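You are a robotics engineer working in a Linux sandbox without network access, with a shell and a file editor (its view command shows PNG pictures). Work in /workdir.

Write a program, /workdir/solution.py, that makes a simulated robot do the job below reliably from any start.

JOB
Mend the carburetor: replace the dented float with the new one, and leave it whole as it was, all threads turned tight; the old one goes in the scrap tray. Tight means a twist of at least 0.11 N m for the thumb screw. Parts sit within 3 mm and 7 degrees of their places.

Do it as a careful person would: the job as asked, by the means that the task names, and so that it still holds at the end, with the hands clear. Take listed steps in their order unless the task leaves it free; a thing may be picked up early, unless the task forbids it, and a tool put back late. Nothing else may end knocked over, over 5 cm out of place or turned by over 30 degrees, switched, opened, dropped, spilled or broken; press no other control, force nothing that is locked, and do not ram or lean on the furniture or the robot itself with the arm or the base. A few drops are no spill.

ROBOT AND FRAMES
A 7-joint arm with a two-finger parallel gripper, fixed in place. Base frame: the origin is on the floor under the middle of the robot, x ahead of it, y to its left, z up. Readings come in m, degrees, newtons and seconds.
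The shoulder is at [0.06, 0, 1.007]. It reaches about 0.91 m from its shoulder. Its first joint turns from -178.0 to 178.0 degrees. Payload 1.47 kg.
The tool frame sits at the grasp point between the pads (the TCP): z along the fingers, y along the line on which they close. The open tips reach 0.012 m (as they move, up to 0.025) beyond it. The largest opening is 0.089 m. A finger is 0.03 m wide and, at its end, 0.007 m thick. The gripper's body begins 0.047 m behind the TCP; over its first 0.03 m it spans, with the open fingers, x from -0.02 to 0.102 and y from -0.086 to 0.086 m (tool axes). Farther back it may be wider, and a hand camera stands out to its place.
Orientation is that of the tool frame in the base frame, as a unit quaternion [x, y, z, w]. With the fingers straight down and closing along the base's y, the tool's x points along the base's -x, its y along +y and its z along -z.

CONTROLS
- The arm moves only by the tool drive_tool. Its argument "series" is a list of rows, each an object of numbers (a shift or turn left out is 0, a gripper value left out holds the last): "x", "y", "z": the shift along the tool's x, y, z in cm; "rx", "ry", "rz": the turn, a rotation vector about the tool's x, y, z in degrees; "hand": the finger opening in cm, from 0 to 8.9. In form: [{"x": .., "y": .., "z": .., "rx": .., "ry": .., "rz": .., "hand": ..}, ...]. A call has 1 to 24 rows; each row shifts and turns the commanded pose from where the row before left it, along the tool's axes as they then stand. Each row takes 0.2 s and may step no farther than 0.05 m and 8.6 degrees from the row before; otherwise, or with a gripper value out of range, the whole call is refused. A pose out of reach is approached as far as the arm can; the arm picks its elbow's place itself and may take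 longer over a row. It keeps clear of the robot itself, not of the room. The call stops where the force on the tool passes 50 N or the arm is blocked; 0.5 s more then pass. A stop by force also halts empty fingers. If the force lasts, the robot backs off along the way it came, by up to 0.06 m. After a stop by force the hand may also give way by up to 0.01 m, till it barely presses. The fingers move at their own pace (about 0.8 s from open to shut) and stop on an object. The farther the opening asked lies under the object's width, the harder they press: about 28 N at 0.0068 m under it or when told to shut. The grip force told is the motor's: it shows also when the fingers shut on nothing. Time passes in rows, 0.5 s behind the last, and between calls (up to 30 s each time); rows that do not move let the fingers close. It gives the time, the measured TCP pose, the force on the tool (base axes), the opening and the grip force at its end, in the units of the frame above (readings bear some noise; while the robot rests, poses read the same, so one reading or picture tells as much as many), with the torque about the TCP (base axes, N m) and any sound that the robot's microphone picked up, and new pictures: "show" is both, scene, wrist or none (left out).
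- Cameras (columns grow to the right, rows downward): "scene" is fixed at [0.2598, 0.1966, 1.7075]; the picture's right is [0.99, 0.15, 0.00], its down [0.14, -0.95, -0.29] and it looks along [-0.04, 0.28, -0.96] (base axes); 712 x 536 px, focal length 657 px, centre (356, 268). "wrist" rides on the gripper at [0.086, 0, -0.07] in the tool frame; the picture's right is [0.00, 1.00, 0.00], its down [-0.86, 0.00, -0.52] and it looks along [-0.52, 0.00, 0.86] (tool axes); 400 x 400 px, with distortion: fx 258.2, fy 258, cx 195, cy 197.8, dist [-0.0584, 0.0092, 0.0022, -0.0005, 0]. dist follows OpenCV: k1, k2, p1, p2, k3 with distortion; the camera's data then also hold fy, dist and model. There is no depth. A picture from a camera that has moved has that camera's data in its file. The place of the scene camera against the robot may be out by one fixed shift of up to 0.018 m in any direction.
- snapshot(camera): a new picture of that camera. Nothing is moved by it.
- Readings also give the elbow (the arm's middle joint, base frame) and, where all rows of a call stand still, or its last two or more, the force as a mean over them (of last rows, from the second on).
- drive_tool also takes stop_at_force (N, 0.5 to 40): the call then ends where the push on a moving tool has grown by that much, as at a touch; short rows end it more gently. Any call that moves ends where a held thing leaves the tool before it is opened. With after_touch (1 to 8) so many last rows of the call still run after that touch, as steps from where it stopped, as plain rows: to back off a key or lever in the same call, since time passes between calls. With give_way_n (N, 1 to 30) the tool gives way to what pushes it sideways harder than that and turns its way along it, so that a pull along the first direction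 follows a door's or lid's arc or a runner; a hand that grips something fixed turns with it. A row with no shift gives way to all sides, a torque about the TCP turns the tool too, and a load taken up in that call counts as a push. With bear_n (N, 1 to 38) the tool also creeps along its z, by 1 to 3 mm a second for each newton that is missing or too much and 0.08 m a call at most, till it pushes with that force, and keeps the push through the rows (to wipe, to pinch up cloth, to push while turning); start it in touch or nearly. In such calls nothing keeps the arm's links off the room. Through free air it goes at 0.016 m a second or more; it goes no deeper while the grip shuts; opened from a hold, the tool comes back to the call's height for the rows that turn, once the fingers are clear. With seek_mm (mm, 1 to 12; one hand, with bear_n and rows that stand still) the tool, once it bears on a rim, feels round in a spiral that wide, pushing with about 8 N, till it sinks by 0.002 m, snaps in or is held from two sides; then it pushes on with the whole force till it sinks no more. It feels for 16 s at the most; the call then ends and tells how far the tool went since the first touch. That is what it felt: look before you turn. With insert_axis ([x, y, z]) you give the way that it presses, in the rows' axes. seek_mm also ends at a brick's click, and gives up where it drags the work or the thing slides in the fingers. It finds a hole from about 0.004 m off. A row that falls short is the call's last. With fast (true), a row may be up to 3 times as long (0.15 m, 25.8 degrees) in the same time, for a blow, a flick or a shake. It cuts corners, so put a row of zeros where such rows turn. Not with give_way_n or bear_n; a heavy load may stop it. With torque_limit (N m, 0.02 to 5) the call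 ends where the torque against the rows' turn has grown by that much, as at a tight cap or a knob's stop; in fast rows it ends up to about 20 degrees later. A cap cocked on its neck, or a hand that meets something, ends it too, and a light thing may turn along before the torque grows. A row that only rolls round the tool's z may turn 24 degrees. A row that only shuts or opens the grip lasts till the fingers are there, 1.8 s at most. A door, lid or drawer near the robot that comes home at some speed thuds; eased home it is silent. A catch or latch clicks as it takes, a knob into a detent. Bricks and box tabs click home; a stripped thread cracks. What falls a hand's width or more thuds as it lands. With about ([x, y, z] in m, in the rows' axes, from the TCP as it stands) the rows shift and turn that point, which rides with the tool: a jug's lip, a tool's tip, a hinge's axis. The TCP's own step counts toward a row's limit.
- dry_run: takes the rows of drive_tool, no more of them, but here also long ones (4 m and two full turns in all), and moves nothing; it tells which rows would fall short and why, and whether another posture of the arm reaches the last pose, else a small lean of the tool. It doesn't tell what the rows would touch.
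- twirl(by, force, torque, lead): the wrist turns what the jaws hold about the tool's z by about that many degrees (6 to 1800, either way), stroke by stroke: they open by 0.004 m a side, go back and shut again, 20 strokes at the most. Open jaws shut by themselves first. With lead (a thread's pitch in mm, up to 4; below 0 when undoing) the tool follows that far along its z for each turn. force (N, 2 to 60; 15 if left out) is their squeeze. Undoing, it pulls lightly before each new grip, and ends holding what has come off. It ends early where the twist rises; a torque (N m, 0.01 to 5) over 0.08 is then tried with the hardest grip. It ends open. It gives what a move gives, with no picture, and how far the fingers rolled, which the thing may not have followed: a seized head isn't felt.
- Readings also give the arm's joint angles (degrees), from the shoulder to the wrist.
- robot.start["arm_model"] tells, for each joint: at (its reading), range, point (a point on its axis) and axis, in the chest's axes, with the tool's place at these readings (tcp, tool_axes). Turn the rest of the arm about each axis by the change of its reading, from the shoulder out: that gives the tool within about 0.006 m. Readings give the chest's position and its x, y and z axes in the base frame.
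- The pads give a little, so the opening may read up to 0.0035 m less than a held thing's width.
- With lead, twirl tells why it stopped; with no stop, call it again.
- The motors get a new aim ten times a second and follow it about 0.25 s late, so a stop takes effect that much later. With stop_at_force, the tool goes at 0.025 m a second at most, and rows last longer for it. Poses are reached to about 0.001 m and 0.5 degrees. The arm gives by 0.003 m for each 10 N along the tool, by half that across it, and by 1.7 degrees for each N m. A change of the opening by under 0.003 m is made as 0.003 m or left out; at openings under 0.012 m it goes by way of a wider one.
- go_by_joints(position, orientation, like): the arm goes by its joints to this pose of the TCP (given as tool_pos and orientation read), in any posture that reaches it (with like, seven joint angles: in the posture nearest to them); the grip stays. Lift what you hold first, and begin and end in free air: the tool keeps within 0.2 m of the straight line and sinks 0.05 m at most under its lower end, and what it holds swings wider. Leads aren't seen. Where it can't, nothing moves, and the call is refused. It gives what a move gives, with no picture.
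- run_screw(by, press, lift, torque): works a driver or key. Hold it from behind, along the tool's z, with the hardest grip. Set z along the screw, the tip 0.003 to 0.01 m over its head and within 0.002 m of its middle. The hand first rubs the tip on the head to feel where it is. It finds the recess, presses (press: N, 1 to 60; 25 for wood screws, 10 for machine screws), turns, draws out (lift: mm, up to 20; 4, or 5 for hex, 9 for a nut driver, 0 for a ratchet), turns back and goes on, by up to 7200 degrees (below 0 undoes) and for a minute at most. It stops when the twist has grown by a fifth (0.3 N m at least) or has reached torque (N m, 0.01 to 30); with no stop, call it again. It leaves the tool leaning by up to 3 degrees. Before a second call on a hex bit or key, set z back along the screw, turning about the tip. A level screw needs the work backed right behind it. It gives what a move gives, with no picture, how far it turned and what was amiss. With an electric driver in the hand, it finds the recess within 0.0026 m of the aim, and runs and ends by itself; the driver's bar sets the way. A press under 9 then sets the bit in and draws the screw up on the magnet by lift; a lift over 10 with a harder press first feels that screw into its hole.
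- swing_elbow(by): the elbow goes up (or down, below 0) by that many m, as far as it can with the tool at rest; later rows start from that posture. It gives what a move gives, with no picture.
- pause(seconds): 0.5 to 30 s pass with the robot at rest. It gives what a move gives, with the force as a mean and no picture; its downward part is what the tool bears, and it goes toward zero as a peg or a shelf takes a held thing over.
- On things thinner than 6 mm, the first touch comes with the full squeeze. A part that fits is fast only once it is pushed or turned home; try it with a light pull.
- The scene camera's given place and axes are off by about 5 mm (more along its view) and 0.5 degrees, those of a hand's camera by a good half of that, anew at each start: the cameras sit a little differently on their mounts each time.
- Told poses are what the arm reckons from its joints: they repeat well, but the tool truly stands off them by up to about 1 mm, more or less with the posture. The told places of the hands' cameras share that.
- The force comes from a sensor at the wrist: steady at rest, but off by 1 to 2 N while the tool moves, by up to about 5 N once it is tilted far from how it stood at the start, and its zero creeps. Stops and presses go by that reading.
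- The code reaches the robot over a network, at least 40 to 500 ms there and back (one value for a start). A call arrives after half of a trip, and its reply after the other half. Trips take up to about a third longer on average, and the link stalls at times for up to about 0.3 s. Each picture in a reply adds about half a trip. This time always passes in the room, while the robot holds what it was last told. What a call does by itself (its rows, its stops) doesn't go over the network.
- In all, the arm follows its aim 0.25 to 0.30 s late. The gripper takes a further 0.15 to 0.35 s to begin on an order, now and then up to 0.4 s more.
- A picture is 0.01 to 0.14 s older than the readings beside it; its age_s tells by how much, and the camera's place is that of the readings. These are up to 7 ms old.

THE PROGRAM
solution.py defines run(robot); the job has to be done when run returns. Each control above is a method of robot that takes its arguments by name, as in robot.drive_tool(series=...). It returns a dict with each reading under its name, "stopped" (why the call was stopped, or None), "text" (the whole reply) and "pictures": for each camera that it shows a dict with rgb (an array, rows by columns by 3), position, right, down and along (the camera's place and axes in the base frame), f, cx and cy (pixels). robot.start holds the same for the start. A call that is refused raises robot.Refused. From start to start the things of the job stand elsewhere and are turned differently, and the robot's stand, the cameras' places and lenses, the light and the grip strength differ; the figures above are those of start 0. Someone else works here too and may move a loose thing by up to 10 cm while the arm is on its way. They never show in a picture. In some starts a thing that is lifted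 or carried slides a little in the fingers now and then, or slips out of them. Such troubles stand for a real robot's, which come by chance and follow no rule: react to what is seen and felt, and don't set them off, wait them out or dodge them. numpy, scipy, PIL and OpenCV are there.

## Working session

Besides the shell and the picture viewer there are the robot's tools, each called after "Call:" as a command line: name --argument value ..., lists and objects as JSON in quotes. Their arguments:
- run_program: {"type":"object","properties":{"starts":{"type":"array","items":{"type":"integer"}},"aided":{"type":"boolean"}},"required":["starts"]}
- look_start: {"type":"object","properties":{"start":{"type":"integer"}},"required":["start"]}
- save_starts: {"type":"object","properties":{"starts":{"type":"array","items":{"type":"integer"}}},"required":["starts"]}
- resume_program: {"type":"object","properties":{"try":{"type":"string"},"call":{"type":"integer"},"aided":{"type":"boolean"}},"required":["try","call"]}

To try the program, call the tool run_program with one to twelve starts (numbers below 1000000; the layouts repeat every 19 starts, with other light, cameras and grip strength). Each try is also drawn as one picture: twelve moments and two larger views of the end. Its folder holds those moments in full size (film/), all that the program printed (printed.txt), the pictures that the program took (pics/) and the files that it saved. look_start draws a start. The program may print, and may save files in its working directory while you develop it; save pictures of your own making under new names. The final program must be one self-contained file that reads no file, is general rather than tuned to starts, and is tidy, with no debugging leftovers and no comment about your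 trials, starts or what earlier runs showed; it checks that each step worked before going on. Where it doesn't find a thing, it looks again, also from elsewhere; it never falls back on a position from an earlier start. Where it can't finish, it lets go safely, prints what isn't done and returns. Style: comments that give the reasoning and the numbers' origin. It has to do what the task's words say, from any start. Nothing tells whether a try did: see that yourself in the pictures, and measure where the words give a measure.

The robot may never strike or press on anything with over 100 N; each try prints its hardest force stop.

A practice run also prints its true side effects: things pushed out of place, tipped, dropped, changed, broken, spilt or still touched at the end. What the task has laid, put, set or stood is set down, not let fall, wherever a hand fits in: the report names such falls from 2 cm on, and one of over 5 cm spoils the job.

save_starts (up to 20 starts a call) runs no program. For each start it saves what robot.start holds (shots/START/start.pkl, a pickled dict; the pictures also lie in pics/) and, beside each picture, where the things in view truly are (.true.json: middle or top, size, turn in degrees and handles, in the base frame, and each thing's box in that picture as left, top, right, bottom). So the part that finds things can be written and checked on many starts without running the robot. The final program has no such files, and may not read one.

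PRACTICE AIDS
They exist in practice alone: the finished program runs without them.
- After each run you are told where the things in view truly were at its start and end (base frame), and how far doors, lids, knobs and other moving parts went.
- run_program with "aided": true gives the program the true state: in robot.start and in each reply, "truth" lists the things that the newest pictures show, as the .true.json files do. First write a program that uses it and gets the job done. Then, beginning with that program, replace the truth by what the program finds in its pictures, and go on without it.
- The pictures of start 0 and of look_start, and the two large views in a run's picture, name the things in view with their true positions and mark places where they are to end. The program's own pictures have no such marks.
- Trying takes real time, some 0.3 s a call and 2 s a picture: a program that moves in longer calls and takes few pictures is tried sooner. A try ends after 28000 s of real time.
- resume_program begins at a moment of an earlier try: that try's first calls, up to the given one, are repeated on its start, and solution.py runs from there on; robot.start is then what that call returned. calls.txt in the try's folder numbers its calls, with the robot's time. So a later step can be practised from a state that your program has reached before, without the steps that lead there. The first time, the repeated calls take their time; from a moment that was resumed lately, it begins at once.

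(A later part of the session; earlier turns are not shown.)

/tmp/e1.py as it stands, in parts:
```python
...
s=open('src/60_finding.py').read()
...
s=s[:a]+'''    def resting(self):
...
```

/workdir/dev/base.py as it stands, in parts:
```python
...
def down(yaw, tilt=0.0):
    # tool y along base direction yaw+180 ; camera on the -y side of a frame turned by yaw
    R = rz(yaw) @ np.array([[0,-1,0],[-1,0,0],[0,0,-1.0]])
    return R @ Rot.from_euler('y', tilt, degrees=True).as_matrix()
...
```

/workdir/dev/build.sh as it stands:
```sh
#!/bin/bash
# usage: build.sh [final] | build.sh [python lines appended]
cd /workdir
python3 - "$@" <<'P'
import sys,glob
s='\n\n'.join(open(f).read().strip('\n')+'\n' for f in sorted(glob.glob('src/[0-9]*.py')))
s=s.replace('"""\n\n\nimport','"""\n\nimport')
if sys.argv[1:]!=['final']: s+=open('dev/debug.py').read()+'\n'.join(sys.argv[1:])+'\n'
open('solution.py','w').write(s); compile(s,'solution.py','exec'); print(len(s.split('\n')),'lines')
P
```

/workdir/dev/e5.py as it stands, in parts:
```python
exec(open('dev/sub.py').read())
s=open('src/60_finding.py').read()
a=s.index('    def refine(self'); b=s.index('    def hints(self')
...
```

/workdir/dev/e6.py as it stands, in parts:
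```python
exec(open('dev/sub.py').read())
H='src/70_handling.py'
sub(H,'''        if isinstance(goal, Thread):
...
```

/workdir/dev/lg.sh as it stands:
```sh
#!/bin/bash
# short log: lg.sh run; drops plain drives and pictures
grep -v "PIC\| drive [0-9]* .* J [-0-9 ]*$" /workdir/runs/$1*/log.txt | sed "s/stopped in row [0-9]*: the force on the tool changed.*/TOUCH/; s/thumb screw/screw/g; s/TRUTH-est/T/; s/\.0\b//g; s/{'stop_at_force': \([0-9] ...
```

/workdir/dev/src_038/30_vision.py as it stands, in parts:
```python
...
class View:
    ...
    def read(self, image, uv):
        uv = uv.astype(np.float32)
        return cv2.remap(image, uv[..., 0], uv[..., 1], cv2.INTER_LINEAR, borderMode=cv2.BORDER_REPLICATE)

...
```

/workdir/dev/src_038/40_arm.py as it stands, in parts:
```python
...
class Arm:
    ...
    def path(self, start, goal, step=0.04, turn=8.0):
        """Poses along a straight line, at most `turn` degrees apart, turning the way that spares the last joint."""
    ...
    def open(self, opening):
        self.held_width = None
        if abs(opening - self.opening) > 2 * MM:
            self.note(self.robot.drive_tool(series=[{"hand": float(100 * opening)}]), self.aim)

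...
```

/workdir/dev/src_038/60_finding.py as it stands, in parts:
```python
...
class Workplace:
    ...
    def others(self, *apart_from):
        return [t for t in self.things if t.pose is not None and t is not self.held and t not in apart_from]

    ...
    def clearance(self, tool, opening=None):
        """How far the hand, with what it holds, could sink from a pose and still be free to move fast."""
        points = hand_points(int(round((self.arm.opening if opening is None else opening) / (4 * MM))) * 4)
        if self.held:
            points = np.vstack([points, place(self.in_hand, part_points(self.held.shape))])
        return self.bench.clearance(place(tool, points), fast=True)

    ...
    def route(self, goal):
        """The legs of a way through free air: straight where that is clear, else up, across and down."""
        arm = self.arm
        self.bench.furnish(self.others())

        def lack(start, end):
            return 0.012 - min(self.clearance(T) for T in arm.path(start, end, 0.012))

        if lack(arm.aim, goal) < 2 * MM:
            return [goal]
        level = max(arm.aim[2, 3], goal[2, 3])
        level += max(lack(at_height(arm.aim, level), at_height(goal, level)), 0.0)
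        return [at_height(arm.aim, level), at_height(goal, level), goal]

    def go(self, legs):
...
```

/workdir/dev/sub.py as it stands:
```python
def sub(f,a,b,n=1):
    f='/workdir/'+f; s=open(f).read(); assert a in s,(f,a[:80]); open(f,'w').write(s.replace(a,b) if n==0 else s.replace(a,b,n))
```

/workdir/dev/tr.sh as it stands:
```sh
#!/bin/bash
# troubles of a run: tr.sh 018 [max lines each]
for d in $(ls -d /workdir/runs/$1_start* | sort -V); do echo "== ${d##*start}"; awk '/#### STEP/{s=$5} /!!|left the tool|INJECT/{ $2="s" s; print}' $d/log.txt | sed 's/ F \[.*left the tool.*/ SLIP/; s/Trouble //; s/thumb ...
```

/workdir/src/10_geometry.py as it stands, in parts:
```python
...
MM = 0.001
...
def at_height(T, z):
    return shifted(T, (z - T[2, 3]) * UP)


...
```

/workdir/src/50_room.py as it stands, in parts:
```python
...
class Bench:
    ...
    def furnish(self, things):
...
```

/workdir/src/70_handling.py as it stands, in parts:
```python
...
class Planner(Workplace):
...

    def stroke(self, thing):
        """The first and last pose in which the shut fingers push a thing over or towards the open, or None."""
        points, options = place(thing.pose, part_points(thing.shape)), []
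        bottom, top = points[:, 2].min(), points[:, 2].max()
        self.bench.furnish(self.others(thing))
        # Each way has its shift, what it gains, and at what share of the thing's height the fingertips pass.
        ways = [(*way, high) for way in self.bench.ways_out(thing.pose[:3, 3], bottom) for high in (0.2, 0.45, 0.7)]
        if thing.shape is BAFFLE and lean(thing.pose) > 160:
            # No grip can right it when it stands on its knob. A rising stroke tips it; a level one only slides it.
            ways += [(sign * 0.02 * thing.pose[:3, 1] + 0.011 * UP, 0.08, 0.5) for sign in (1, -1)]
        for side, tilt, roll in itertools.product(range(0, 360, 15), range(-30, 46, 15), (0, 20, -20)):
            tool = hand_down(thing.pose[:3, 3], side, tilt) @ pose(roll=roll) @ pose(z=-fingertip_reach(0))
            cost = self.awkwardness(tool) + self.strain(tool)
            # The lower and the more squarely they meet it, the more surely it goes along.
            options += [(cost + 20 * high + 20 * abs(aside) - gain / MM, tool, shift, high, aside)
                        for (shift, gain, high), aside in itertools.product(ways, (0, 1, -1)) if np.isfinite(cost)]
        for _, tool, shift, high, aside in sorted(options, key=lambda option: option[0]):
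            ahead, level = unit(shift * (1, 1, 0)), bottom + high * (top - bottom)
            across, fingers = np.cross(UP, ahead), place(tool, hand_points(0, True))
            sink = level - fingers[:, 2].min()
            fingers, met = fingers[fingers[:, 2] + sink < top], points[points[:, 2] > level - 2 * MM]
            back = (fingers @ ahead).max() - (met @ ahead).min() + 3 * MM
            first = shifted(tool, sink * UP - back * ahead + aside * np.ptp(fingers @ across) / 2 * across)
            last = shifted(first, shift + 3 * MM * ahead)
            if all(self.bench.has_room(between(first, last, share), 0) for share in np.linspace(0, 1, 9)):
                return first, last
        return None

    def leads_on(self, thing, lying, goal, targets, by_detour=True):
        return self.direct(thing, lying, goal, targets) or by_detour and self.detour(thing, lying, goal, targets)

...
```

```bash
cd /workdir && tail -25 runs/042_start103/log.txt | cut -c1-330; cat dev/debug.py | head -150
```

```text
1486 2905.9       = refine baffle [105.0 44.4 -107.0 | -154.4 -0.0 -180.0] sup 0.86 seen 0.98 col 0.87 TRUTH-est [-0.3  0.9 -0.9] yaw -154 tilt 180 
1486 2905.9     = recognise baffle [105.0 44.4 -107.0 | -154.4 -0.0 -180.0] 0.86 cpu 7.5
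1486 2905.9   > locate screw block
1488 2915.1     drive 4  [174.8 71.4 22.8 | 99.5 -25.3 179.9] F [0.0, 1.1, 0.1] w 0.088 J 26 27 -17 111 19 19 -14  
1489 2915.9     PIC 207
1489 2915.9     = search screw block [170.5 94.7 -115.0 | 179.8 -0.0 0.0]1.00 [170.5 94.7 -115.0 | 179.8 -0.0 0.0]1.00 
1491 2917.8     drive 4  [164.5 128.0 22.0 | 99.6 -0.1 179.9] F [1.0, 1.8, 1.6] w 0.088 J 18 55 -17 54 14 73 -6  
1492 2918.6     PIC 208
1494 2920.6     drive 6  [186.9 122.2 21.6 | 59.3 -0.1 -179.9] F [0.4, 1.1, -0.1] w 0.088 J 20 53 -23 59 19 71 30  
1495 2921.5     PIC 209
1495 2921.5       = search screw block [170.5 94.7 -115.0 | 179.8 -0.0 0.0]1.00 [170.5 94.7 -115.0 | 179.8 -0.0 0.0]1.00 
1495 2921.5       = refine screw block [170.5 94.9 -115.0 | 179.8 -0.0 0.0] sup 0.97 seen 0.68 col 1.00 TRUTH-est [ 0.4  0.1 -0.8] yaw -0 tilt 0 
1495 2921.5     = recognise screw block [170.5 94.9 -115.0 | 179.8 -0.0 0.0] 0.97 cpu 1.1
1495 2921.5   = plan baffle Seat None cpu 4.4
1495 2921.5   > push_out baffle
1495 2921.5     = stroke baffle [97.8 71.4 -77.6 | 59.8 15.0 180.0][107.7 50.7 -66.6 | 59.8 15.0 180.0] 
1496 2929.1     drive 1  [187.1 122.3 21.2 | 59.5 0.0 180.0] F [0.4, 1.1, 0.0] w 0.0 J 20 53 -23 59 19 71 30  
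1498 2930.5     drive 3  [97.9 71.2 -35.7 | 59.6 15.1 -179.8] F [0.6, 1.0, -0.5] w 0.0 J 20 60 -16 53 24 81 34  
1499 2933.3     drive 11 {'stop_at_force': 5} [97.8 72.0 -77.5 | 59.6 15.1 -179.8] F [0.7, 0.8, 0.0] w 0.0 J 20 63 -15 54 24 77 34  
1500 2935.4     drive 7 {'stop_at_force': 8} [107.5 50.6 -66.8 | 59.6 15.1 -179.8] F [0.6, 0.7, -0.2] w 0.0 J 24 56 -19 66 27 73 30  
1500 2935.4 !! bring baffle Seat Trouble the baffle could not be brought to its place
1501 2938.4 drive 12 {'stop_at_force': 14} [108.0 51.1 -19.7 | 59.6 15.1 -179.8] F [0.5, 0.4, -0.3] w 0.0 J 23 52 -19 65 25 78 32  
1502 2938.4 dry would fall short: row 1, 2 (row 1: the arm is stretched; short by 0.042 m and 0.0 degrees; another posture of the arm reaches the last pose)
1503 2938.4 dry would fall short: row 1, 2 (row 1: the arm is stretched; short by 0.042 m and 0.0 degrees; another posture of the arm reaches the last pose)
1504 2938.4 dry would fall short: row 1, 2 (row 1: the arm is stretched; short by 0.042 m and 0.0 degrees; another posture of the arm reaches the last pose)


# ======== development logging (not in the final build) ========
import pickle as _pk, time as _tm, traceback as _tb, os as _os, warnings as _w; _w.simplefilter("ignore")
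_LOG=open('log.txt','w'); _S={'n':0,'clock':0,'pics':[],'truth':{},'work':None,'depth':0}
np.set_printoptions(precision=1,suppress=True,linewidth=220)
def _log(*a): print(f"{_S['n']:4d} {_S['clock']:6.1f}"+'  '*_S['depth'],*a,file=_LOG,flush=True)
def _d(T,ref=None):
    if T is None: return 'None'
    w=_S['work']
    if ref is None: ref=w.bench.frame if w and w.bench else np.eye(4)
    T=inverse(ref)@T; return '[%.1f %.1f %.1f | %.1f %.1f %.1f]'%(*(T[:3,3]*1000),*Rotation.from_matrix(T[:3,:3]).as_euler('ZYX',degrees=True))
class _Proxy:
    def __init__(s,r): s.r=r; s.start=r.start; s.Refused=r.Refused
    def __getattr__(s,name):
        def call(**kw):
            try: o=getattr(s.r,name)(**kw)
            except s.Refused as e: _log('REFUSED',name,str(e)[:150]); raise
            _S['n']+=1; _S['clock']=o.get('clock',_S['clock'])
            if 'show' in kw:
                p=o['pictures'][kw['show']]
                _S['pics'].append(dict(pic=p,tool=frame(Rotation.from_quat(o['orientation']).as_matrix(),o['tool_pos']),w=o['grip_width'],cam=kw['show'],truth=o.get('truth'),n=_S['n'],tag=_S.get('step',''),fits=[]))
                t=o.get('truth'); t=t['things'] if isinstance(t,dict) else t
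                _S['truth']=t or []
                _log('PIC',len(_S['pics'])-1)
            elif name=='dry_run': 'would fall short' in o and _log('dry',o['text'][:150])
            else:
                T=frame(Rotation.from_quat(o['orientation']).as_matrix(),o['tool_pos'])
                _log(name[:5],len(kw.get('series',[])),{k:v for k,v in kw.items() if k not in('series','position','orientation','like')} or '',_d(T),'F',o['contact_force'],'w',o['grip_width'],'J',' '.join('%.0f'%j for j in o['joint angles']),(o['stopped'] or '')[:90],
                     {k:v for k,v in o.items() if k not in('clock','tool_pos','orientation','contact_force','grip_width','joint angles','stopped','text','pictures','truth','elbow','chest position','chest axes','mean force','stops so far','stopped in row 2',"joints allow a turn about the tool's z of")+(('ft_torque','grip_force') if name!='twirl' else ())} or '')
            return o
        return call
def _truth(thing,T=None):
    w=_S['work']; nm={'baffle':'bowl baffle'}.get(thing.shape.name,thing.shape.name)
    c=[x for x in _S['truth'] if x['name']==nm and 'centre' in x]
    if not c or not w.bench or (thing.pose is None and T is None): return ''
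    T=w.pose_of(thing) if T is None else T
    x=min(c,key=lambda x:np.linalg.norm(np.array(x['centre'])-T[:3,3]))
    m=place(T,(thing.shape.points.min(0)+thing.shape.points.max(0))/2)
    return 'TRUTH-est %s yaw %.0f tilt %s'%((np.array(x['centre'])-m)@w.bench.frame[:3,:3]*1000,wrap(x['yaw']-bearing(w.bench.frame[:3,0])),x.get('tilt'))
def _wrap(cls,name,after=None):
    f=getattr(cls,name)
    def g(self,*a,**k):
        lab=name+' '+' '.join(x.shape.name if isinstance(x,Thing) else type(x).__name__ for x in a if isinstance(x,(Thing,Seat,Bin,Parking)))
        if after is None: _log('>',lab); _S['step']=lab
        _S['depth']+=1; t=_tm.process_time()
        try: r=f(self,*a,**k)
        except Exception as e:
            _S['depth']-=1
            if not hasattr(e,'told'): _log('!!',lab,type(e).__name__,e); e.told=1
            raise
        _S['depth']-=1
        if after: _log('=',lab,after(self,r,*a),'cpu %.1f'%(_tm.process_time()-t) if _tm.process_time()-t>.5 else '')
        return r
    setattr(cls,name,g)
_fit0=fit
def fit(shape,T,views,*a,**k):
    f=_fit0(shape,T,views,*a,**k); _S['last']=f; _S.setdefault('fits',[]).append(f); del _S['fits'][:-6]; return f
def _mark(views,thing,T):
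    if T is not None:
      for p in _S['pics'][-len(views):]: p['fits'].append((thing.shape.name,T))
def _f(f): return 'sup %.2f seen %.2f col %.2f'%(f.support,f.seen,f.colour)
_wrap(Repair,'lower',lambda s,r,t,g:f'{r} gap {1000*(s.pose_of(s.held)[2,3]-t[2,3]):.1f} target {_d(t)}')
for _n in ('bring','pick','put','check','locate','survey','push_out','unscrew','screw_in'): _wrap(Repair,_n)
_wrap(Repair,'refit',lambda s,r,t,v,*a:(_mark(v,t,_S['last'].pose),f"{r} {_d(_S['last'].pose)} {_f(_S['last'])} {_truth(t)}")[1])
def _conf(s,t,v,f=Repair.confirm):
    b=t.pose
    try: f(s,t,v)
    finally:
        F=_S['last']; _mark([v],t,F.pose); _log('= confirm',t.shape.name,t.known,_d(b),'d',(F.pose-b)[:3,3]@s.bench.frame[:3,:3]*1000,'%.1f'%apart(b,F.pose)[1],_f(F),_truth(t))
Repair.confirm=_conf
_wrap(Repair,'regard',lambda s,r,v:(_mark([v],s.held,s.arm.tool@s.in_hand),f"{_d(s.in_hand,np.eye(4))} taken {_d(s.as_taken,np.eye(4))} {_rg(s)} {_truth(s.held)}")[1])
def _rg(s):
    o=[]
    for L in (_S['fits'][:3],_S['fits'][3:]):
        f=max(L,key=lambda f:f.support); D=inverse(s.arm.tool)@f.pose
        o.append('(%.2f %s %.1f)'%(f.support,(D-s.as_taken)[:3,3]*1000,np.degrees(turn_vector(D[:3,:3]@s.as_taken[:3,:3].T)[1])))
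    return ' '.join(o)
_wrap(Repair,'refine',lambda s,r,t,T,v,*a:(_mark(v,t,r.pose),f"{_d(r.pose)} {_f(r)} {_truth(t,r.pose)}")[1])
_wrap(Repair,'search',lambda s,r,t,*a:' '.join(_d(f.pose)+'%.2f'%merit(f) for f in r[:2]))
_wrap(Repair,'recognise',lambda s,r,t,p,v:f"{_d(r.pose)} {merit(r):.2f}")
_wrap(Repair,"stroke",lambda s,r,t:r and _d(r[0])+_d(r[1]))
_wrap(Repair,"plan",lambda s,r,t,g:r and f"{r.thing.shape.name if r.thing is not t else str()} grip {_d(r.grip.tool,np.eye(4))} cost {r.grip.cost}+{r.start.cost:.0f}+{r.end.cost:.0f} tool {_d(r.start.pose@r.grip.tool)} to {_d(r.end.pose@r.grip.tool)} open {r.start.opening} -> {type(r.goal).__name__}")
_run0=run
def _save():
    w=_S['work']; _pk.dump(dict(pics=_S['pics'],correction=w.arm.correction,wood=w.arm.wood,C=w.bench.frame if w.bench else None),open('shots.pkl','wb'))
_steps0=Repair.steps
RESUME=None
def _steps(self):
    _S['work']=self; out=[]; L=_steps0(self); first=0
    if RESUME:
        st=_pk.load(open(RESUME,'rb')); first=st['k']; _S['n']=st['n']+_S.get('extra',0)
        self.arm.correction,self.arm.wood=st['correction'],st['wood']
        b=self.bench=Bench.__new__(Bench); b.front=-.214; b.__dict__.update(st['bench']); b.bulk=[Solid(place(b.frame,c)) for c in b.BULK]; b.furnish([])
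        for t,x in zip(self.things+[self.body],st['things']): t.__dict__.update(x)
    for k,(name,f) in enumerate(L):
        def g(f=f,k=k,name=name):
            if k:
                _pk.dump(dict(k=k,n=_S['n'],correction=self.arm.correction,wood=self.arm.wood,bench={a:v for a,v in self.bench.__dict__.items() if a not in('bulk','heights','padded')},things=[{a:v for a,v in t.__dict__.items() if a!='shape'} for t in self.things+[self.body]]),open(f'state{k}.pkl','wb'))
            _S['k']=k; _log('#### STEP',k,name); f()
            if k==0: _log('cal',_d(self.arm.correction,np.eye(4)),'C',_d(self.body.pose,np.eye(4)),[(t.shape.name,_d(t.pose)) for t in (self.tray,self.block,self.new_float)])
        out.append((name,g))
    return out[first:LAST]
LAST=None
Repair.steps=_steps
def run(robot):
    P=_Proxy(robot)
    if RESUME:
        P.start=dict(robot.start)
        if 'tool_pos' not in P.start: P.start.update(robot.pause(seconds=0.5)); _S['extra']=1
        if 'arm_model' not in P.start: P.start['arm_model']={'point':[[0.06,0,0]]}
    if DROPS: _plan_faults(robot)
    try: _run0(P)
    except Exception: _log(_tb.format_exc()); print(_tb.format_exc()[-600:])
    finally: _save()
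# ---- fault injection: DROPS={step name fragment or number: share of the carry}; chosen by the start's clock-free hash
DROPS=None
def _plan_faults(robot):
    import zlib
    rng=np.random.default_rng(zlib.crc32(robot.start['pictures']['scene']['rgb'].tobytes())+FAULT_SEED)
    steps=rng.choice(DROPS,size=min(N_DROPS,len(DROPS)),replace=False) if DROPS else []
    _S['drops']={int(k):rng.uniform(0.05,1) for k in steps}; _log('faults',_S['drops'])
FAULT_SEED=0; N_DROPS=2
_carry0,_move0=Repair.carry,Arm.move
def _carry(self,goal):
    k=_S.get('k')
    if k in _S.get('drops',{}):
        u=_S['drops'].pop(k); P=np.array([T[:3,3] for T in [self.arm.aim]+self.low_way(self.arm.aim,goal)+[goal]])
        _S['fuse']=u*(np.linalg.norm(np.diff(P[:,:2],axis=0),axis=1).sum()+abs(P[0,2]-P[-1,2]))
    try: _carry0(self,goal)
    finally: _S['fuse']=None
def _move(arm,goal,step=0.04,opening=None):
    if _S.get('fuse') is not None:
        L=apart(arm.aim,goal)[0]
        if L<_S['fuse']: _S['fuse']-=L
        else:
            P=arm.path(arm.aim,goal,step); at=int(_S['fuse']/L*len(P)); _S['fuse']=None; where=P[at]
            P=P[:at+2]
            while len(P)>20: arm.follow(P[:10]); P=P[10:]; at-=10
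            rows=arm.rows(P); rows[max(at-1,0)]['hand']=float(100*(arm.held_width+0.012))
            _log('INJECT drop',_S['work'].held.shape.name,_d(where)); arm.robot.drive_tool(series=rows)
            arm.note(arm.robot.drive_tool(series=[{'hand':0.0}]),P[-1])
            arm.held_width=None; raise Trouble('it slipped out of the fingers')
    return _move0(arm,goal,step,opening)
Repair.carry,Arm.move=_carry,_move
```

View /workdir/runs/042_start103/film.png

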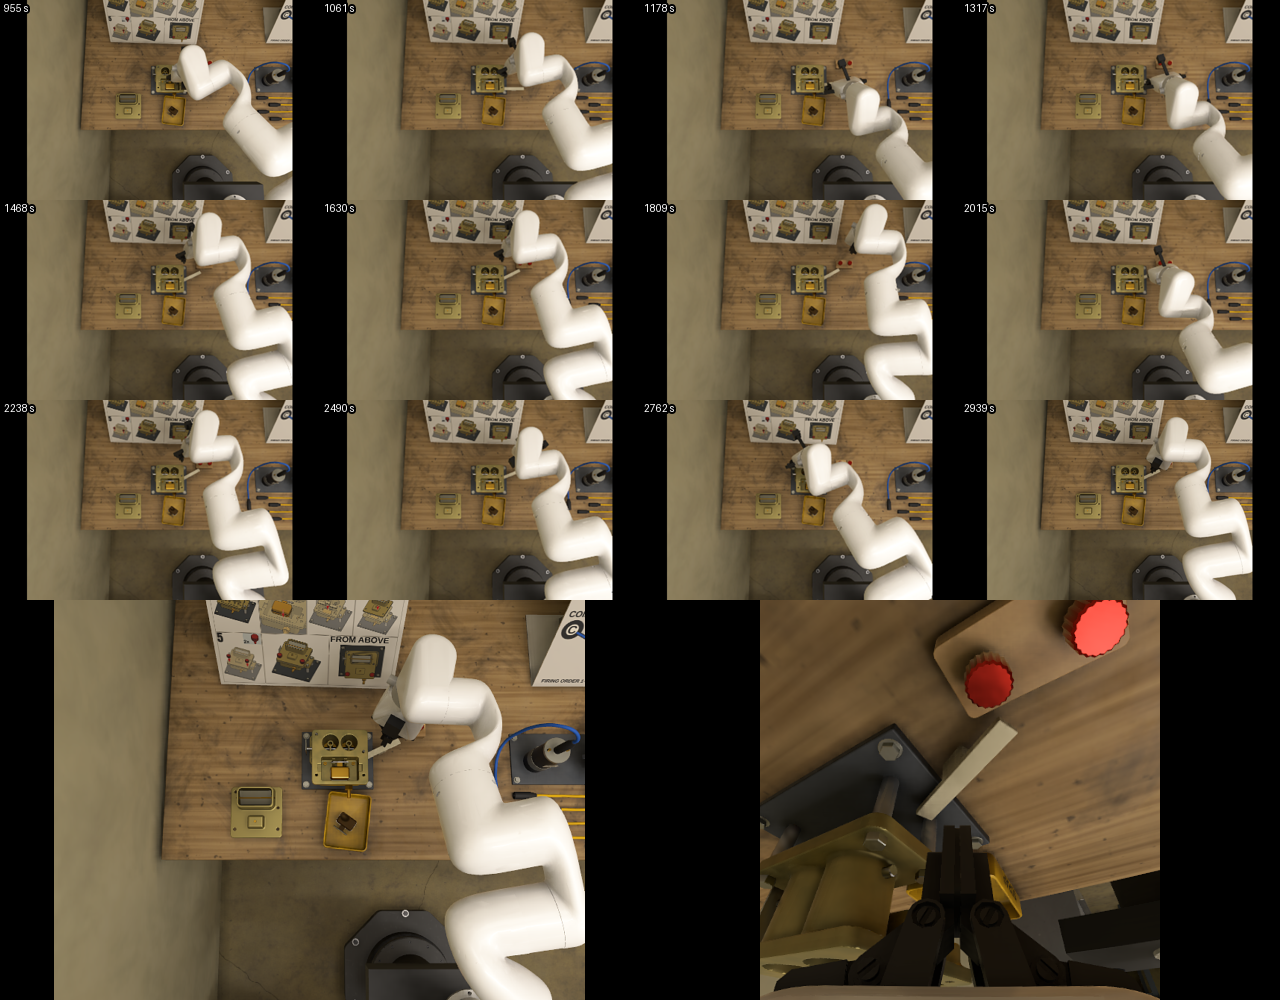

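```bash
cd /workdir && python3 --version && cat > /tmp/e.py <<'EOF'
exec(open('dev/sub.py').read())
old=open('dev/src_038/70_handling.py').read(); new=open('src/70_handling.py').read()
def cut(s): a=s.index('    def stroke(self'); b=s.index('    def leads_on('); return s[a:b]
sub('src/70_handling.py',cut(new),cut(old))
sub('src/60_finding.py','''        """The legs of a way through free air: straight where that is clear, else up, across and down."""
        arm = self.arm
        self.bench.furnish(self.others())

        def lack(start, end):
            return 0.012 - min(self.clearance(T) for T in arm.path(start, end, 0.012))

        if lack(arm.aim, goal) < 2 * MM:
            return [goal]
        level = max(arm.aim[2, 3], goal[2, 3])
        level += max(lack(at_height(arm.aim, level), at_height(goal, level)), 0.0)
        return [at_height(arm.aim, level), at_height(goal, level), goal]
''','''        """The legs of a way through free air: up, across and down, but no higher than it takes to pass 10 mm clear."""
        self.bench.furnish(self.others())
        level = min(self.arm.aim[2, 3], goal[2, 3])
        while True:
            ends = [at_height(T, max(T[2, 3], level)) for T in (self.arm.aim, goal)]
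            room = min(self.clearance(T) for T in self.arm.path(*ends, 0.012))
            if room > 0.01:
                return ends + [goal]
            level += max(0.012 - room, 0.005)
''')
EOF
python3 /tmp/e.py; grep -n "def at_height" -A8 src/10_geometry.py; awk 'length>120' src/*.py; cat dev/t41.py | head -60
```

```text
Python 3.13.15
70:def at_height(T, z):
71-    return shifted(T, (z - T[2, 3]) * UP)
72-
73-
74:def at_height_all(points, z):
75-    return points * (1, 1, 0) + z * UP
76-
77-
78-def turn_matrix(rotation_vector):
79-    return Rotation.from_rotvec(rotation_vector).as_matrix()
80-
81-
82-def turn_vector(axes):
import sys,time,warnings; warnings.simplefilter('ignore'); args=sys.argv[1:]; sys.argv=['x']
exec(open('dev/rep.py').read())
ims=[];lab=[]
for run in eval(args[0]):
    for ks in ((1,2),(3,4),(5,6),(7,8)):
        im=None
        for k,col in zip(ks,((0,0,255),(0,160,0))):
            w=state(run,k); nxt=state(run,k+1)
            name={1:0,2:1}.get(k)
            get=lambda w:{1:w.screws[0],2:w.screws[1],3:w.horn,4:w.baffle,5:w.old_float,6:w.new_float,7:w.baffle,8:w.horn}[k]
            t=get(w); end=get(nxt).pose
            if k==4: t.pose=w.body.pose@BAFFLE_HOME
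            if k==5: t.pose=w.body.pose@FLOAT_HOME
            if k==6 and t.pose is None: continue
            for o in (w.block,w.tray):
                if o.pose is None: o.pose=(nxt.block if o is w.block else nxt.tray).pose
            w.bench.furnish(w.others(t))
            if t.shape is SCREW: t.pose=pose(*t.pose[:3,3]); end=pose(*end[:3,3])
            w.threaded=lambda t:False
            m=w.direct(t,t.pose,Parking(),t.shape.alike(end))
            if m is None: print(run,k,'no move'); continue
            a=w.arm; a.opening=m.grip.width; w.held=t; w.in_hand=inverse(m.grip.tool)
            a.aim=a.tool=w.above(m.start.pose@m.grip.tool,.008); pts=[a.aim]
            def go(legs):
                for L in legs: pts.append(L); a.aim=a.tool=L
            w.go=go; t0=time.time(); w.carry(w.above(shifted(m.end.pose@m.grip.tool,.03*UP))); dt=time.time()-t0
            if im is None: im=cv2.cvtColor(np.clip(255-(w.bench.heights-w.bench.z)*1200-40*(w.bench.heights>w.bench.z+.001),0,255).astype(np.uint8),cv2.COLOR_GRAY2BGR)
            P=w.bench.cells(np.array([T[:3,3] for T in pts])); H=[1000*(t.shape.bottom(T@w.in_hand)-w.bench.z) for T in pts]
            for p,q,h in zip(P,P[1:],H[1:]):
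                if np.abs(p-q).max()>3: cv2.line(im,p.tolist(),q.tolist(),col,int(1+h/25))
            print(run[-2:],k,t.shape.name,' '.join(dict.fromkeys('(%d,%d,h%d)'%(*(p-500),h) for p,h in zip(P[1:],H[1:]))),'%.1fs'%dt)
        ims.append(cv2.resize(im[280:720,150:850][::-1,:,::-1],(400,252))); lab.append(f'{run[-2:]} {ks}')
mont(ims,4,'v/m.png',1,lab)
```

```bash
cd /workdir && dev/build.sh && OMP_NUM_THREADS=1 timeout 560 python3 -u dev/t41.py "['038_start85','038_start90']"
```

```text
2339 lines
85 1 thumb screw (50,-40,h134) (120,-44,h134) (120,-44,h68) (192,95,h52) 0.4s
85 2 thumb screw (-50,-40,h133) (-20,-124,h133) (-20,-124,h69) (80,-124,h57) (80,-124,h52) (140,-124,h52) (160,-4,h52) (160,16,h52) (147,95,h52) 0.4s
85 3 air horn (0,31,h132) (-160,-4,h132) (-160,-4,h51) (-200,-24,h51) (-245,-40,h51) 0.4s
85 4 baffle (0,-24,h126) (60,-124,h126) (60,-124,h54) (120,-124,h52) (179,-20,h52) 0.4s
85 5 dented float (0,-31,h125) (-140,-4,h125) (-140,-4,h68) (-190,110,h52) 0.3s
038_start85 6 no move
85 7 baffle (179,-20,h50) (120,-124,h52) (60,-124,h54) (60,-124,h115) (0,-23,h139) 0.4s
85 8 air horn (-245,-40,h49) (-160,-44,h51) (-140,-44,h51) (-140,-44,h129) (0,31,h145) 0.4s
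90 1 thumb screw (50,-40,h134) (120,-44,h134) (120,-44,h68) (192,95,h52) 0.3s
90 2 thumb screw (-50,-40,h133) (-20,-124,h133) (-20,-124,h69) (80,-124,h57) (80,-124,h52) (140,-124,h52) (160,16,h52) (147,95,h52) 0.4s
90 3 air horn (0,31,h135) (140,16,h135) (140,16,h52) (160,-4,h52) (246,-78,h52) 0.3s
90 4 baffle (0,-24,h124) (140,-24,h124) (140,-24,h52) (144,15,h52) 0.3s
90 5 dented float (0,-31,h125) (-140,-4,h125) (-140,-4,h65) (-245,75,h52) 0.4s
90 6 new float (-162,-55,h50) (-120,-104,h52) (-100,-84,h52) (-100,-84,h124) (-1,-31,h129) 0.3s
90 7 baffle (144,15,h50) (140,-24,h52) (140,-24,h124) (0,-23,h139) 0.3s
90 8 air horn (246,-78,h50) (160,-4,h52) (140,16,h52) (140,16,h130) (0,31,h145) 0.3s
```

Call:
run_program --starts '[109,110,111,112,113,114,115,116,117,118,119,120]' --aided true

```text
start 109: the program ran to its end; ended at 1375 s after 526 calls; force stops 0; side effects: none; picture: runs/043_start109/film.png
truly, at the start (base frame, m): new float middle [0.225, 0.429, 0.73], turned 41.0 degrees; air horn middle [0.379, 0.351, 0.854], turned -45.0 degrees; thumb screw middle [0.315, 0.358, 0.843], turned -45.0 degrees; thumb screw middle [0.386, 0.287, 0.843], turned -45.0 degrees; scrap top [0.257, 0.574, 0.724], turned -72.0 degrees; leaflet middle [0.541, 0.594, 0.853], turned -38.0 degrees; scrap tray middle [0.257, 0.574, 0.734], turned -72.0 degrees; screw block middle [0.566, 0.297, 0.729], turned -45.0 degrees
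truly, at the end (base frame, m): air horn middle [0.379, 0.351, 0.854], turned -45.0 degrees; thumb screw middle [0.315, 0.358, 0.843], turned -81.0 degrees; thumb screw middle [0.386, 0.287, 0.843], turned -157.0 degrees; dented float middle [0.262, 0.582, 0.734], turned -26.0 degrees; scrap top [0.257, 0.574, 0.724], turned -72.0 degrees; screw block middle [0.567, 0.296, 0.729], turned -46.0 degrees; leaflet middle [0.541, 0.594, 0.853], turned -38.0 degrees; scrap tray middle [0.257, 0.574, 0.734], turned -72.0 degrees

start 110: the program ran to its end; ended at 1577 s after 571 calls; force stops 0; side effects: none; picture: runs/043_start110/film.png
truly, at the start (base frame, m): new float middle [0.318, -0.27, 0.73], turned 92.0 degrees; air horn middle [0.466, -0.12, 0.854], turned -90.0 degrees; thumb screw middle [0.426, -0.07, 0.843], turned -90.0 degrees; thumb screw middle [0.426, -0.17, 0.843], turned -90.0 degrees; scrap top [0.517, 0.057, 0.724], turned -82.0 degrees; lead boot middle [0.368, -0.495, 0.729], turned -91.0 degrees; coil lead middle [0.492, -0.524, 0.816]; lead boot middle [0.482, -0.59, 0.865], turned -90.0 degrees; lead boot middle [0.334, -0.561, 0.729], turned 0.0 degrees
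truly, at the end (base frame, m): air horn middle [0.466, -0.12, 0.854], turned -90.0 degrees; thumb screw middle [0.426, -0.07, 0.843], turned 146.0 degrees; thumb screw middle [0.426, -0.17, 0.843], turned -114.0 degrees; dented float middle [0.524, 0.059, 0.734], turned -81.0 degrees; scrap top [0.517, 0.057, 0.724], turned -82.0 degrees; scrap tray middle [0.517, 0.057, 0.734], turned -82.0 degrees; screw block middle [0.56, -0.294, 0.729], turned -93.0 degrees; leaflet middle [0.756, -0.132, 0.853], turned -83.0 degrees

start 111: the program ran to its end; ended at 1540 s after 520 calls; force stops 0; side effects: none; picture: runs/043_start111/film.png
truly, at the start (base frame, m): new float middle [0.428, -0.059, 0.73], turned 38.0 degrees; air horn middle [0.466, 0.08, 0.854], turned -90.0 degrees; thumb screw middle [0.426, 0.13, 0.843], turned -90.0 degrees; thumb screw middle [0.426, 0.03, 0.843], turned -90.0 degrees; scrap top [0.523, 0.29, 0.724], turned -63.0 degrees; scrap tray middle [0.523, 0.29, 0.734], turned -63.0 degrees
truly, at the end (base frame, m): air horn middle [0.466, 0.08, 0.854], turned -90.0 degrees; thumb screw middle [0.426, 0.13, 0.843], turned 166.0 degrees; thumb screw middle [0.426, 0.03, 0.843], turned 153.0 degrees; dented float middle [0.528, 0.295, 0.734], turned -62.0 degrees; scrap top [0.523, 0.29, 0.724], turned -63.0 degrees; screw block middle [0.561, -0.088, 0.729], turned -90.0 degrees; scrap tray middle [0.523, 0.29, 0.734], turned -63.0 degrees; leaflet middle [0.8, 0.144, 0.853], turned -97.0 degrees

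start 112: the program ran to its end; ended at 1546 s after 506 calls; force stops 0; side effects: none; picture: runs/043_start112/film.png
truly, at the start (base frame, m): new float middle [0.335, 0.532, 0.73], turned -119.0 degrees; air horn middle [0.344, 0.386, 0.854], turned -45.0 degrees; thumb screw middle [0.28, 0.393, 0.843], turned -45.0 degrees; thumb screw middle [0.351, 0.322, 0.843], turned -45.0 degrees; scrap top [0.196, 0.573, 0.724], turned -28.0 degrees; screw block middle [0.53, 0.332, 0.729], turned -45.0 degrees; coil lead middle [0.648, 0.118, 0.816]
truly, at the end (base frame, m): air horn middle [0.344, 0.386, 0.854], turned -45.0 degrees; thumb screw middle [0.28, 0.393, 0.843], turned -173.0 degrees; thumb screw middle [0.351, 0.322, 0.843], turned -142.0 degrees; dented float middle [0.197, 0.58, 0.734], turned -13.0 degrees; scrap top [0.196, 0.573, 0.724], turned -28.0 degrees; screw block middle [0.531, 0.333, 0.729], turned -45.0 degrees; scrap tray middle [0.196, 0.573, 0.734], turned -28.0 degrees; leaflet middle [0.507, 0.654, 0.853], turned -32.0 degrees

start 113: the program ran to its end; ended at 1474 s after 555 calls; force stops 0; side effects: none; picture: runs/043_start113/film.png
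truly, at the start (base frame, m): new float middle [0.45, 0.331, 0.73], turned -136.0 degrees; air horn middle [0.344, 0.457, 0.854], turned -45.0 degrees; thumb screw middle [0.28, 0.464, 0.843], turned -45.0 degrees; thumb screw middle [0.351, 0.393, 0.843], turned -45.0 degrees; scrap top [0.192, 0.588, 0.724], turned -158.0 degrees; scrap tray middle [0.192, 0.588, 0.734], turned -158.0 degrees
truly, at the end (base frame, m): air horn middle [0.344, 0.457, 0.854], turned -45.0 degrees; thumb screw middle [0.28, 0.464, 0.843], turned -142.0 degrees; thumb screw middle [0.351, 0.393, 0.843], turned -86.0 degrees; dented float middle [0.196, 0.596, 0.734], turned -22.0 degrees; scrap top [0.192, 0.588, 0.724], turned -158.0 degrees; scrap tray middle [0.192, 0.588, 0.734], turned -158.0 degrees; screw block middle [0.534, 0.404, 0.729], turned -42.0 degrees; leaflet middle [0.477, 0.749, 0.853], turned -60.0 degrees

start 114: the program ran to its end; ended at 1544 s after 611 calls; force stops 0; side effects: none; picture: runs/043_start114/film.png
truly, at the start (base frame, m): new float middle [0.473, 0.334, 0.73], turned 129.0 degrees; air horn middle [0.344, 0.457, 0.854], turned -45.0 degrees; thumb screw middle [0.28, 0.464, 0.843], turned -45.0 degrees; thumb screw middle [0.351, 0.393, 0.843], turned -45.0 degrees; scrap top [0.251, 0.643, 0.724], turned -64.0 degrees; coil lead middle [0.648, 0.189, 0.816]; lead boot middle [0.687, 0.136, 0.865], turned -45.0 degrees; screw block middle [0.53, 0.403, 0.729], turned -45.0 degrees; lead boot middle [0.54, 0.123, 0.729], turned -46.0 degrees; lead boot middle [0.609, 0.098, 0.729], turned 45.0 degrees; lead boot middle [0.562, 0.052, 0.729], turned 45.0 degrees
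truly, at the end (base frame, m): air horn middle [0.344, 0.457, 0.854], turned -45.0 degrees; thumb screw middle [0.28, 0.464, 0.843], turned -152.0 degrees; thumb screw middle [0.351, 0.393, 0.843], turned 72.0 degrees; dented float middle [0.257, 0.649, 0.734], turned -48.0 degrees; scrap top [0.251, 0.643, 0.724], turned -64.0 degrees; screw block middle [0.532, 0.409, 0.729], turned -44.0 degrees; scrap tray middle [0.251, 0.643, 0.734], turned -64.0 degrees; leaflet middle [0.572, 0.662, 0.853], turned -54.0 degrees

start 115: the program ran to its end; ended at 844 s after 219 calls; force stops 0; side effects: none; picture: runs/043_start115/film.png
truly, at the start (base frame, m): new float middle [0.496, -0.225, 0.73], turned 178.0 degrees; air horn middle [0.466, -0.07, 0.854], turned -90.0 degrees; thumb screw middle [0.426, -0.02, 0.843], turned -90.0 degrees; thumb screw middle [0.426, -0.12, 0.843], turned -90.0 degrees; scrap top [0.563, 0.122, 0.724], turned -90.0 degrees; scrap tray middle [0.563, 0.122, 0.734], turned -90.0 degrees
truly, at the end (base frame, m): new float middle [0.496, -0.225, 0.73], turned 178.0 degrees; air horn middle [0.466, -0.07, 0.854], turned -90.0 degrees; thumb screw middle [0.426, -0.02, 0.843], turned -90.0 degrees; scrap top [0.563, 0.122, 0.724], turned -90.0 degrees; screw block middle [0.56, -0.24, 0.729], turned -90.0 degrees; scrap tray middle [0.563, 0.122, 0.734], turned -90.0 degrees; leaflet middle [0.765, -0.072, 0.853], turned -87.0 degrees
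Stopped: there is no way to take the thumb screw. Not done: take out the first screw; take out the second screw; lift off the air horn; lift out the baffle; put the dented float in the tray; fit the new float; put the baffle back; put the air horn back; tighten the first screw; tighten the second screw; see that the dented float is still in the tray.

start 116: the program ran to its end; ended at 4474 s after 2415 calls; force stops 0; side effects: none; picture: runs/043_start116/film.png
truly, at the start (base frame, m): new float middle [0.285, 0.305, 0.73], turned 0.0 degrees; air horn middle [0.308, 0.421, 0.854], turned -45.0 degrees; thumb screw middle [0.245, 0.429, 0.843], turned -45.0 degrees; thumb screw middle [0.315, 0.358, 0.843], turned -45.0 degrees; lead boot middle [0.652, 0.1, 0.865], turned -45.0 degrees; coil lead middle [0.612, 0.154, 0.816]; lead boot middle [0.504, 0.087, 0.729], turned -46.0 degrees; lead boot middle [0.527, 0.016, 0.729], turned 45.0 degrees; lead boot middle [0.573, 0.063, 0.729], turned 45.0 degrees; lead boot middle [0.542, -0.046, 0.729], turned 45.0 degrees; lead boot middle [0.589, 0.001, 0.729], turned 45.0 degrees; screw block middle [0.495, 0.368, 0.729], turned -45.0 degrees
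truly, at the end (base frame, m): new float middle [0.285, 0.305, 0.73], turned 0.0 degrees; bowl baffle middle [0.291, 0.405, 0.84], turned -45.0 degrees; air horn middle [0.123, 0.564, 0.737], turned 166.0 degrees; thumb screw middle [0.479, 0.385, 0.74], turned -156.0 degrees; thumb screw middle [0.511, 0.354, 0.74], turned -148.0 degrees; dented float middle [0.289, 0.403, 0.816], turned -45.0 degrees; scrap top [0.106, 0.693, 0.724], turned -23.0 degrees; screw block middle [0.495, 0.369, 0.729], turned -45.0 degrees; leaflet middle [0.477, 0.687, 0.853], turned -53.0 degrees
Stopped: the fingers did not close on the air horn. Not done: lift off the air horn; lift out the baffle; put the dented float in the tray; fit the new float; put the baffle back; put the air horn back; tighten the first screw; tighten the second screw; see that the dented float is still in the tray.

start 117: the program ran to its end; ended at 1432 s after 546 calls; force stops 0; side effects: none; picture: runs/043_start117/film.png
truly, at the start (base frame, m): new float middle [0.521, 0.211, 0.73], turned 131.0 degrees; air horn middle [0.379, 0.351, 0.854], turned -45.0 degrees; thumb screw middle [0.315, 0.358, 0.843], turned -45.0 degrees; thumb screw middle [0.386, 0.287, 0.843], turned -45.0 degrees; scrap top [0.293, 0.523, 0.724], turned -36.0 degrees; lead boot middle [0.723, 0.03, 0.865], turned -45.0 degrees; coil lead middle [0.683, 0.083, 0.816]
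truly, at the end (base frame, m): air horn middle [0.379, 0.351, 0.854], turned -45.0 degrees; thumb screw middle [0.315, 0.358, 0.843], turned -62.0 degrees; thumb screw middle [0.386, 0.287, 0.843], turned -153.0 degrees; dented float middle [0.294, 0.531, 0.734], turned -20.0 degrees; scrap top [0.293, 0.523, 0.724], turned -36.0 degrees; scrap tray middle [0.293, 0.523, 0.734], turned -36.0 degrees; screw block middle [0.566, 0.297, 0.729], turned -45.0 degrees; leaflet middle [0.572, 0.596, 0.853], turned -39.0 degrees

start 118: the program ran to its end; ended at 1425 s after 514 calls; force stops 0; side effects: none; picture: runs/043_start118/film.png
truly, at the start (base frame, m): new float middle [0.395, -0.26, 0.73], turned 132.0 degrees; air horn middle [0.466, -0.07, 0.854], turned -90.0 degrees; thumb screw middle [0.426, -0.02, 0.843], turned -90.0 degrees; thumb screw middle [0.426, -0.12, 0.843], turned -90.0 degrees; scrap top [0.454, 0.178, 0.724], turned -71.0 degrees; scrap tray middle [0.454, 0.178, 0.734], turned -71.0 degrees
truly, at the end (base frame, m): air horn middle [0.466, -0.07, 0.854], turned -90.0 degrees; thumb screw middle [0.426, -0.02, 0.843], turned -152.0 degrees; thumb screw middle [0.426, -0.12, 0.843], turned -107.0 degrees; dented float middle [0.461, 0.183, 0.734], turned -72.0 degrees; scrap top [0.454, 0.178, 0.724], turned -71.0 degrees; screw block middle [0.561, -0.238, 0.729], turned -91.0 degrees; leaflet middle [0.743, -0.167, 0.853], turned -96.0 degrees; scrap tray middle [0.454, 0.178, 0.734], turned -71.0 degrees

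start 119: the program ran to its end; ended at 668 s after 207 calls; force stops 0; side effects: cb top is still touched; picture: runs/043_start119/film.png
truly, at the start (base frame, m): new float middle [0.489, -0.075, 0.73], turned 178.0 degrees; air horn middle [0.466, 0.08, 0.854], turned -90.0 degrees; thumb screw middle [0.426, 0.13, 0.843], turned -90.0 degrees; thumb screw middle [0.426, 0.03, 0.843], turned -90.0 degrees; scrap top [0.551, 0.251, 0.724], turned -95.0 degrees; scrap tray middle [0.551, 0.251, 0.734], turned -95.0 degrees; screw block middle [0.56, -0.09, 0.729], turned -90.0 degrees
truly, at the end (base frame, m): new float middle [0.489, -0.075, 0.73], turned 178.0 degrees; bowl baffle middle [0.363, 0.058, 0.731], turned 26.0 degrees; air horn middle [0.322, -0.052, 0.79], turned -150.0 degrees; thumb screw middle [0.563, -0.07, 0.74], turned 146.0 degrees; thumb screw middle [0.557, -0.114, 0.74], turned 164.0 degrees; dented float middle [0.439, 0.08, 0.816], turned -90.0 degrees; scrap top [0.551, 0.251, 0.724], turned -95.0 degrees; screw block middle [0.56, -0.092, 0.729], turned -95.0 degrees; lead boot middle [0.368, -0.295, 0.729], turned -91.0 degrees; scrap tray middle [0.551, 0.251, 0.734], turned -95.0 degrees
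Stopped: there is no room to put the air horn down. Not done: lift off the air horn; lift out the baffle; put the dented float in the tray; fit the new float; put the baffle back; put the air horn back; tighten the first screw; tighten the second screw; see that the dented float is still in the tray.
While withdrawing: there is no room to put the air horn down.
While withdrawing: there is no room to put the air horn down.
While withdrawing: there is no room to put the air horn down.

start 120: the program ran to its end; ended at 1635 s after 609 calls; force stops 0; side effects: none; picture: runs/043_start120/film.png
truly, at the start (base frame, m): new float middle [0.384, 0.205, 0.73], turned -34.0 degrees; air horn middle [0.344, 0.386, 0.854], turned -45.0 degrees; thumb screw middle [0.28, 0.393, 0.843], turned -45.0 degrees; thumb screw middle [0.351, 0.322, 0.843], turned -45.0 degrees; scrap top [0.287, 0.611, 0.724], turned -54.0 degrees; coil lead middle [0.648, 0.118, 0.816]; screw block middle [0.53, 0.332, 0.729], turned -45.0 degrees; lead boot middle [0.687, 0.065, 0.865], turned -45.0 degrees; leaflet middle [0.611, 0.493, 0.853], turned -34.0 degrees
truly, at the end (base frame, m): air horn middle [0.343, 0.386, 0.854], turned -45.0 degrees; thumb screw middle [0.28, 0.393, 0.843], turned -57.0 degrees; thumb screw middle [0.351, 0.322, 0.843], turned -136.0 degrees; dented float middle [0.287, 0.621, 0.734], turned -8.0 degrees; scrap top [0.287, 0.611, 0.724], turned -54.0 degrees; screw block middle [0.531, 0.332, 0.729], turned -46.0 degrees; leaflet middle [0.611, 0.493, 0.853], turned -34.0 degrees; scrap tray middle [0.287, 0.611, 0.734], turned -54.0 degrees
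```

```bash
cd /workdir; dev/tr.sh 043 8; cat dev/S.sh dev/L.sh; echo; dev/S.sh 043_start115 0 60 200 | head -60
```

```text
== 109
  288 s6 !! pick new float the new float is not where it was 
== 110
  107 s2 drive 4 [139.7 -63.7 9.3 | 42.3 0.2 -179.9] SLIP 
== 111
== 112
== 113
  434 s9 !! pick screw the screw is not where it was 
== 114
  338 s6 drive 17 [71.5 -40.9 36.3 | 159.1 0.3 180.0] SLIP 
  394 s7 !! pick baffle the baffle is not where it was 
  491 s9 !! pick screw the screw is not where it was 
== 115
  55 s1 drive 22 [98.9 -28.7 61.6 | 111.4 -0.5 -180.0] SLIP 
  129 s1 !! push_out screw OutOfReach there is no way to take the screw x8
== 116
  148 s3 drive 7 [-121.8 -30.1 57.0 | -180.0 0.1 180.0] SLIP 
  411 s3 !! pick air horn Missed the fingers did not close on the air horn x8
  906 s3 !! pick air horn the air horn is not where it was 
== 117
== 118
== 119
  160 s3 !! put Parking Stuck the air horn met something on its way down x3
  181 s3 !! put Anywhere Stuck the air horn met something on its way down x3
  200 s3 !! put Parking Cramped there is no room to put the air horn down 
  207 s3 !! put Anywhere Cramped there is no room to put the air horn down x6
== 120
  97 s2 drive 9 [102.5 -3.6 83.4 | 71.1 -0.2 -179.8] SLIP 
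  126 s2 drive 5 [153.0 95.8 -16.1 | 29.0 -0.1 -180.0] SLIP 
  178 s2 drive 6 [260.4 -19.8 79.1 | 34.7 0.1 -179.9] SLIP 
  257 s3 drive 4 [-139.7 -40.4 -22.4 | -179.9 0.0 -179.9] SLIP 
  259 s3 drive 11 [-139.4 -42.1 -21.0 | 178.6 -0.7 -179.8] SLIP 
  259 s3 !! locate air horn the arm met something 
#!/bin/bash
# S.sh run [from] [max lines]: short story of a run
/workdir/dev/L.sh $1 ${2:-0} 9999 ${4:-150} | grep "= recog\|= plan\|= stroke\|!!\|> push\|as much\|EXP\|Error\|limit" | grep -v "creep" | sed 's/ F \[/ F[/; s/ w 0.*J.*as much.*/ TOUCH/; s/cost [^ ]* //' | head -${3:-40}
#!/bin/bash
# L.sh run from to [width]
W=400 /workdir/dev/lg.sh $1 | awk -v a=$2 -v b=$3 '$1>=a && $1<=b' | sed "s/cpu.*//; s/{'bear_n[^}]*}/SEEK/; s/taken [^]]*] //; s/^ *\([0-9]*\) [0-9.]*/\1/; s/-0\b\([^.]\)/0\1/g; s/screw block/block/g; s/ 0 0\]/]/g; s/would fall short: row [0-9, ]*//; s/the commanded pose.*//; s/stopped in row [0-9]*: //" | cut -c1-${4:-170}

34 = recognise block [170.5 93.6 -115 | 179.9] 1.00 
35 = plan screw Seat grip [0 0 17.1 | 180 0 180] tool [50 -40 35.1 | 29.9 0 180] to [192.5 93.6 -67.9 | 59.9 0 180] open 0.032 -> Seat 
55 !! put Seat Trouble it slipped out of the fingers
68 = recognise screw [61.9 -21.6 -98.3 | 85.2 -90 -100.5] 0.97 
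68 = plan screw Seat None 
79 = recognise screw [62.2 -21.7 -98.1 | 85.8 -90 -101.2] 0.92 
79 = plan screw Seat None 
79 > push_out screw
79 = stroke screw [91.5 9.3 -75.7 | 29.9 15 -160][91.2 -108.7 -75.7 | 29.9 15 -160] 
114 = recognise screw None 0.00 
129 = recognise screw [39.5 -46 -98.8 | 84.8 -90 -128.4] 1.00 
129 = plan screw Seat None 
129 > push_out screw
129 = stroke screw None 
129 !! push_out screw OutOfReach there is no way to take the screw
138 = recognise screw [39.3 -45.9 -98.8 | 84.2 -90 -127.9] 0.98 
138 = plan screw Seat None 
138 > push_out screw
138 = stroke screw None 
138 !! push_out screw OutOfReach there is no way to take the screw
148 = recognise screw [39.7 -45.7 -98.4 | 83.7 -90 -127.3] 0.98 
148 = plan screw Seat None 
148 > push_out screw
148 = stroke screw None 
148 !! push_out screw OutOfReach there is no way to take the screw
161 = recognise screw [39.6 -45.9 -98.5 | 84.3 -90 -127.9] 0.97 
161 = plan screw Seat None 
161 > push_out screw
161 = stroke screw None 
161 !! push_out screw OutOfReach there is no way to take the screw
171 = recognise screw [39.5 -45.9 -99.2 | 84 -90 -127.7] 1.00 
171 = plan screw Seat None 
184 = recognise screw [39.7 -45.7 -98.8 | 83.9 -90 -127.5] 1.00 
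184 = plan screw Seat None 
184 > push_out screw
184 = stroke screw None 
184 !! push_out screw OutOfReach there is no way to take the screw
194 = recognise screw [39.7 -45.6 -98.6 | 83.7 -90 -127.5] 0.95 
194 = plan screw Seat None 
194 > push_out screw
194 = stroke screw None 
194 !! push_out screw OutOfReach there is no way to take the screw
207 = recognise screw [39.6 -45.9 -98.8 | 84.1 -90 -127.4] 0.97 
207 = plan screw Seat None 
207 > push_out screw
207 = stroke screw None 
207 !! push_out screw OutOfReach there is no way to take the screw
217 = recognise screw [39.8 -46.1 -98.7 | 84.1 -90 -128.1] 0.98 
217 = plan screw Seat None 
217 > push_out screw
217 = stroke screw None 
217 !! push_out screw OutOfReach there is no way to take the screw
```

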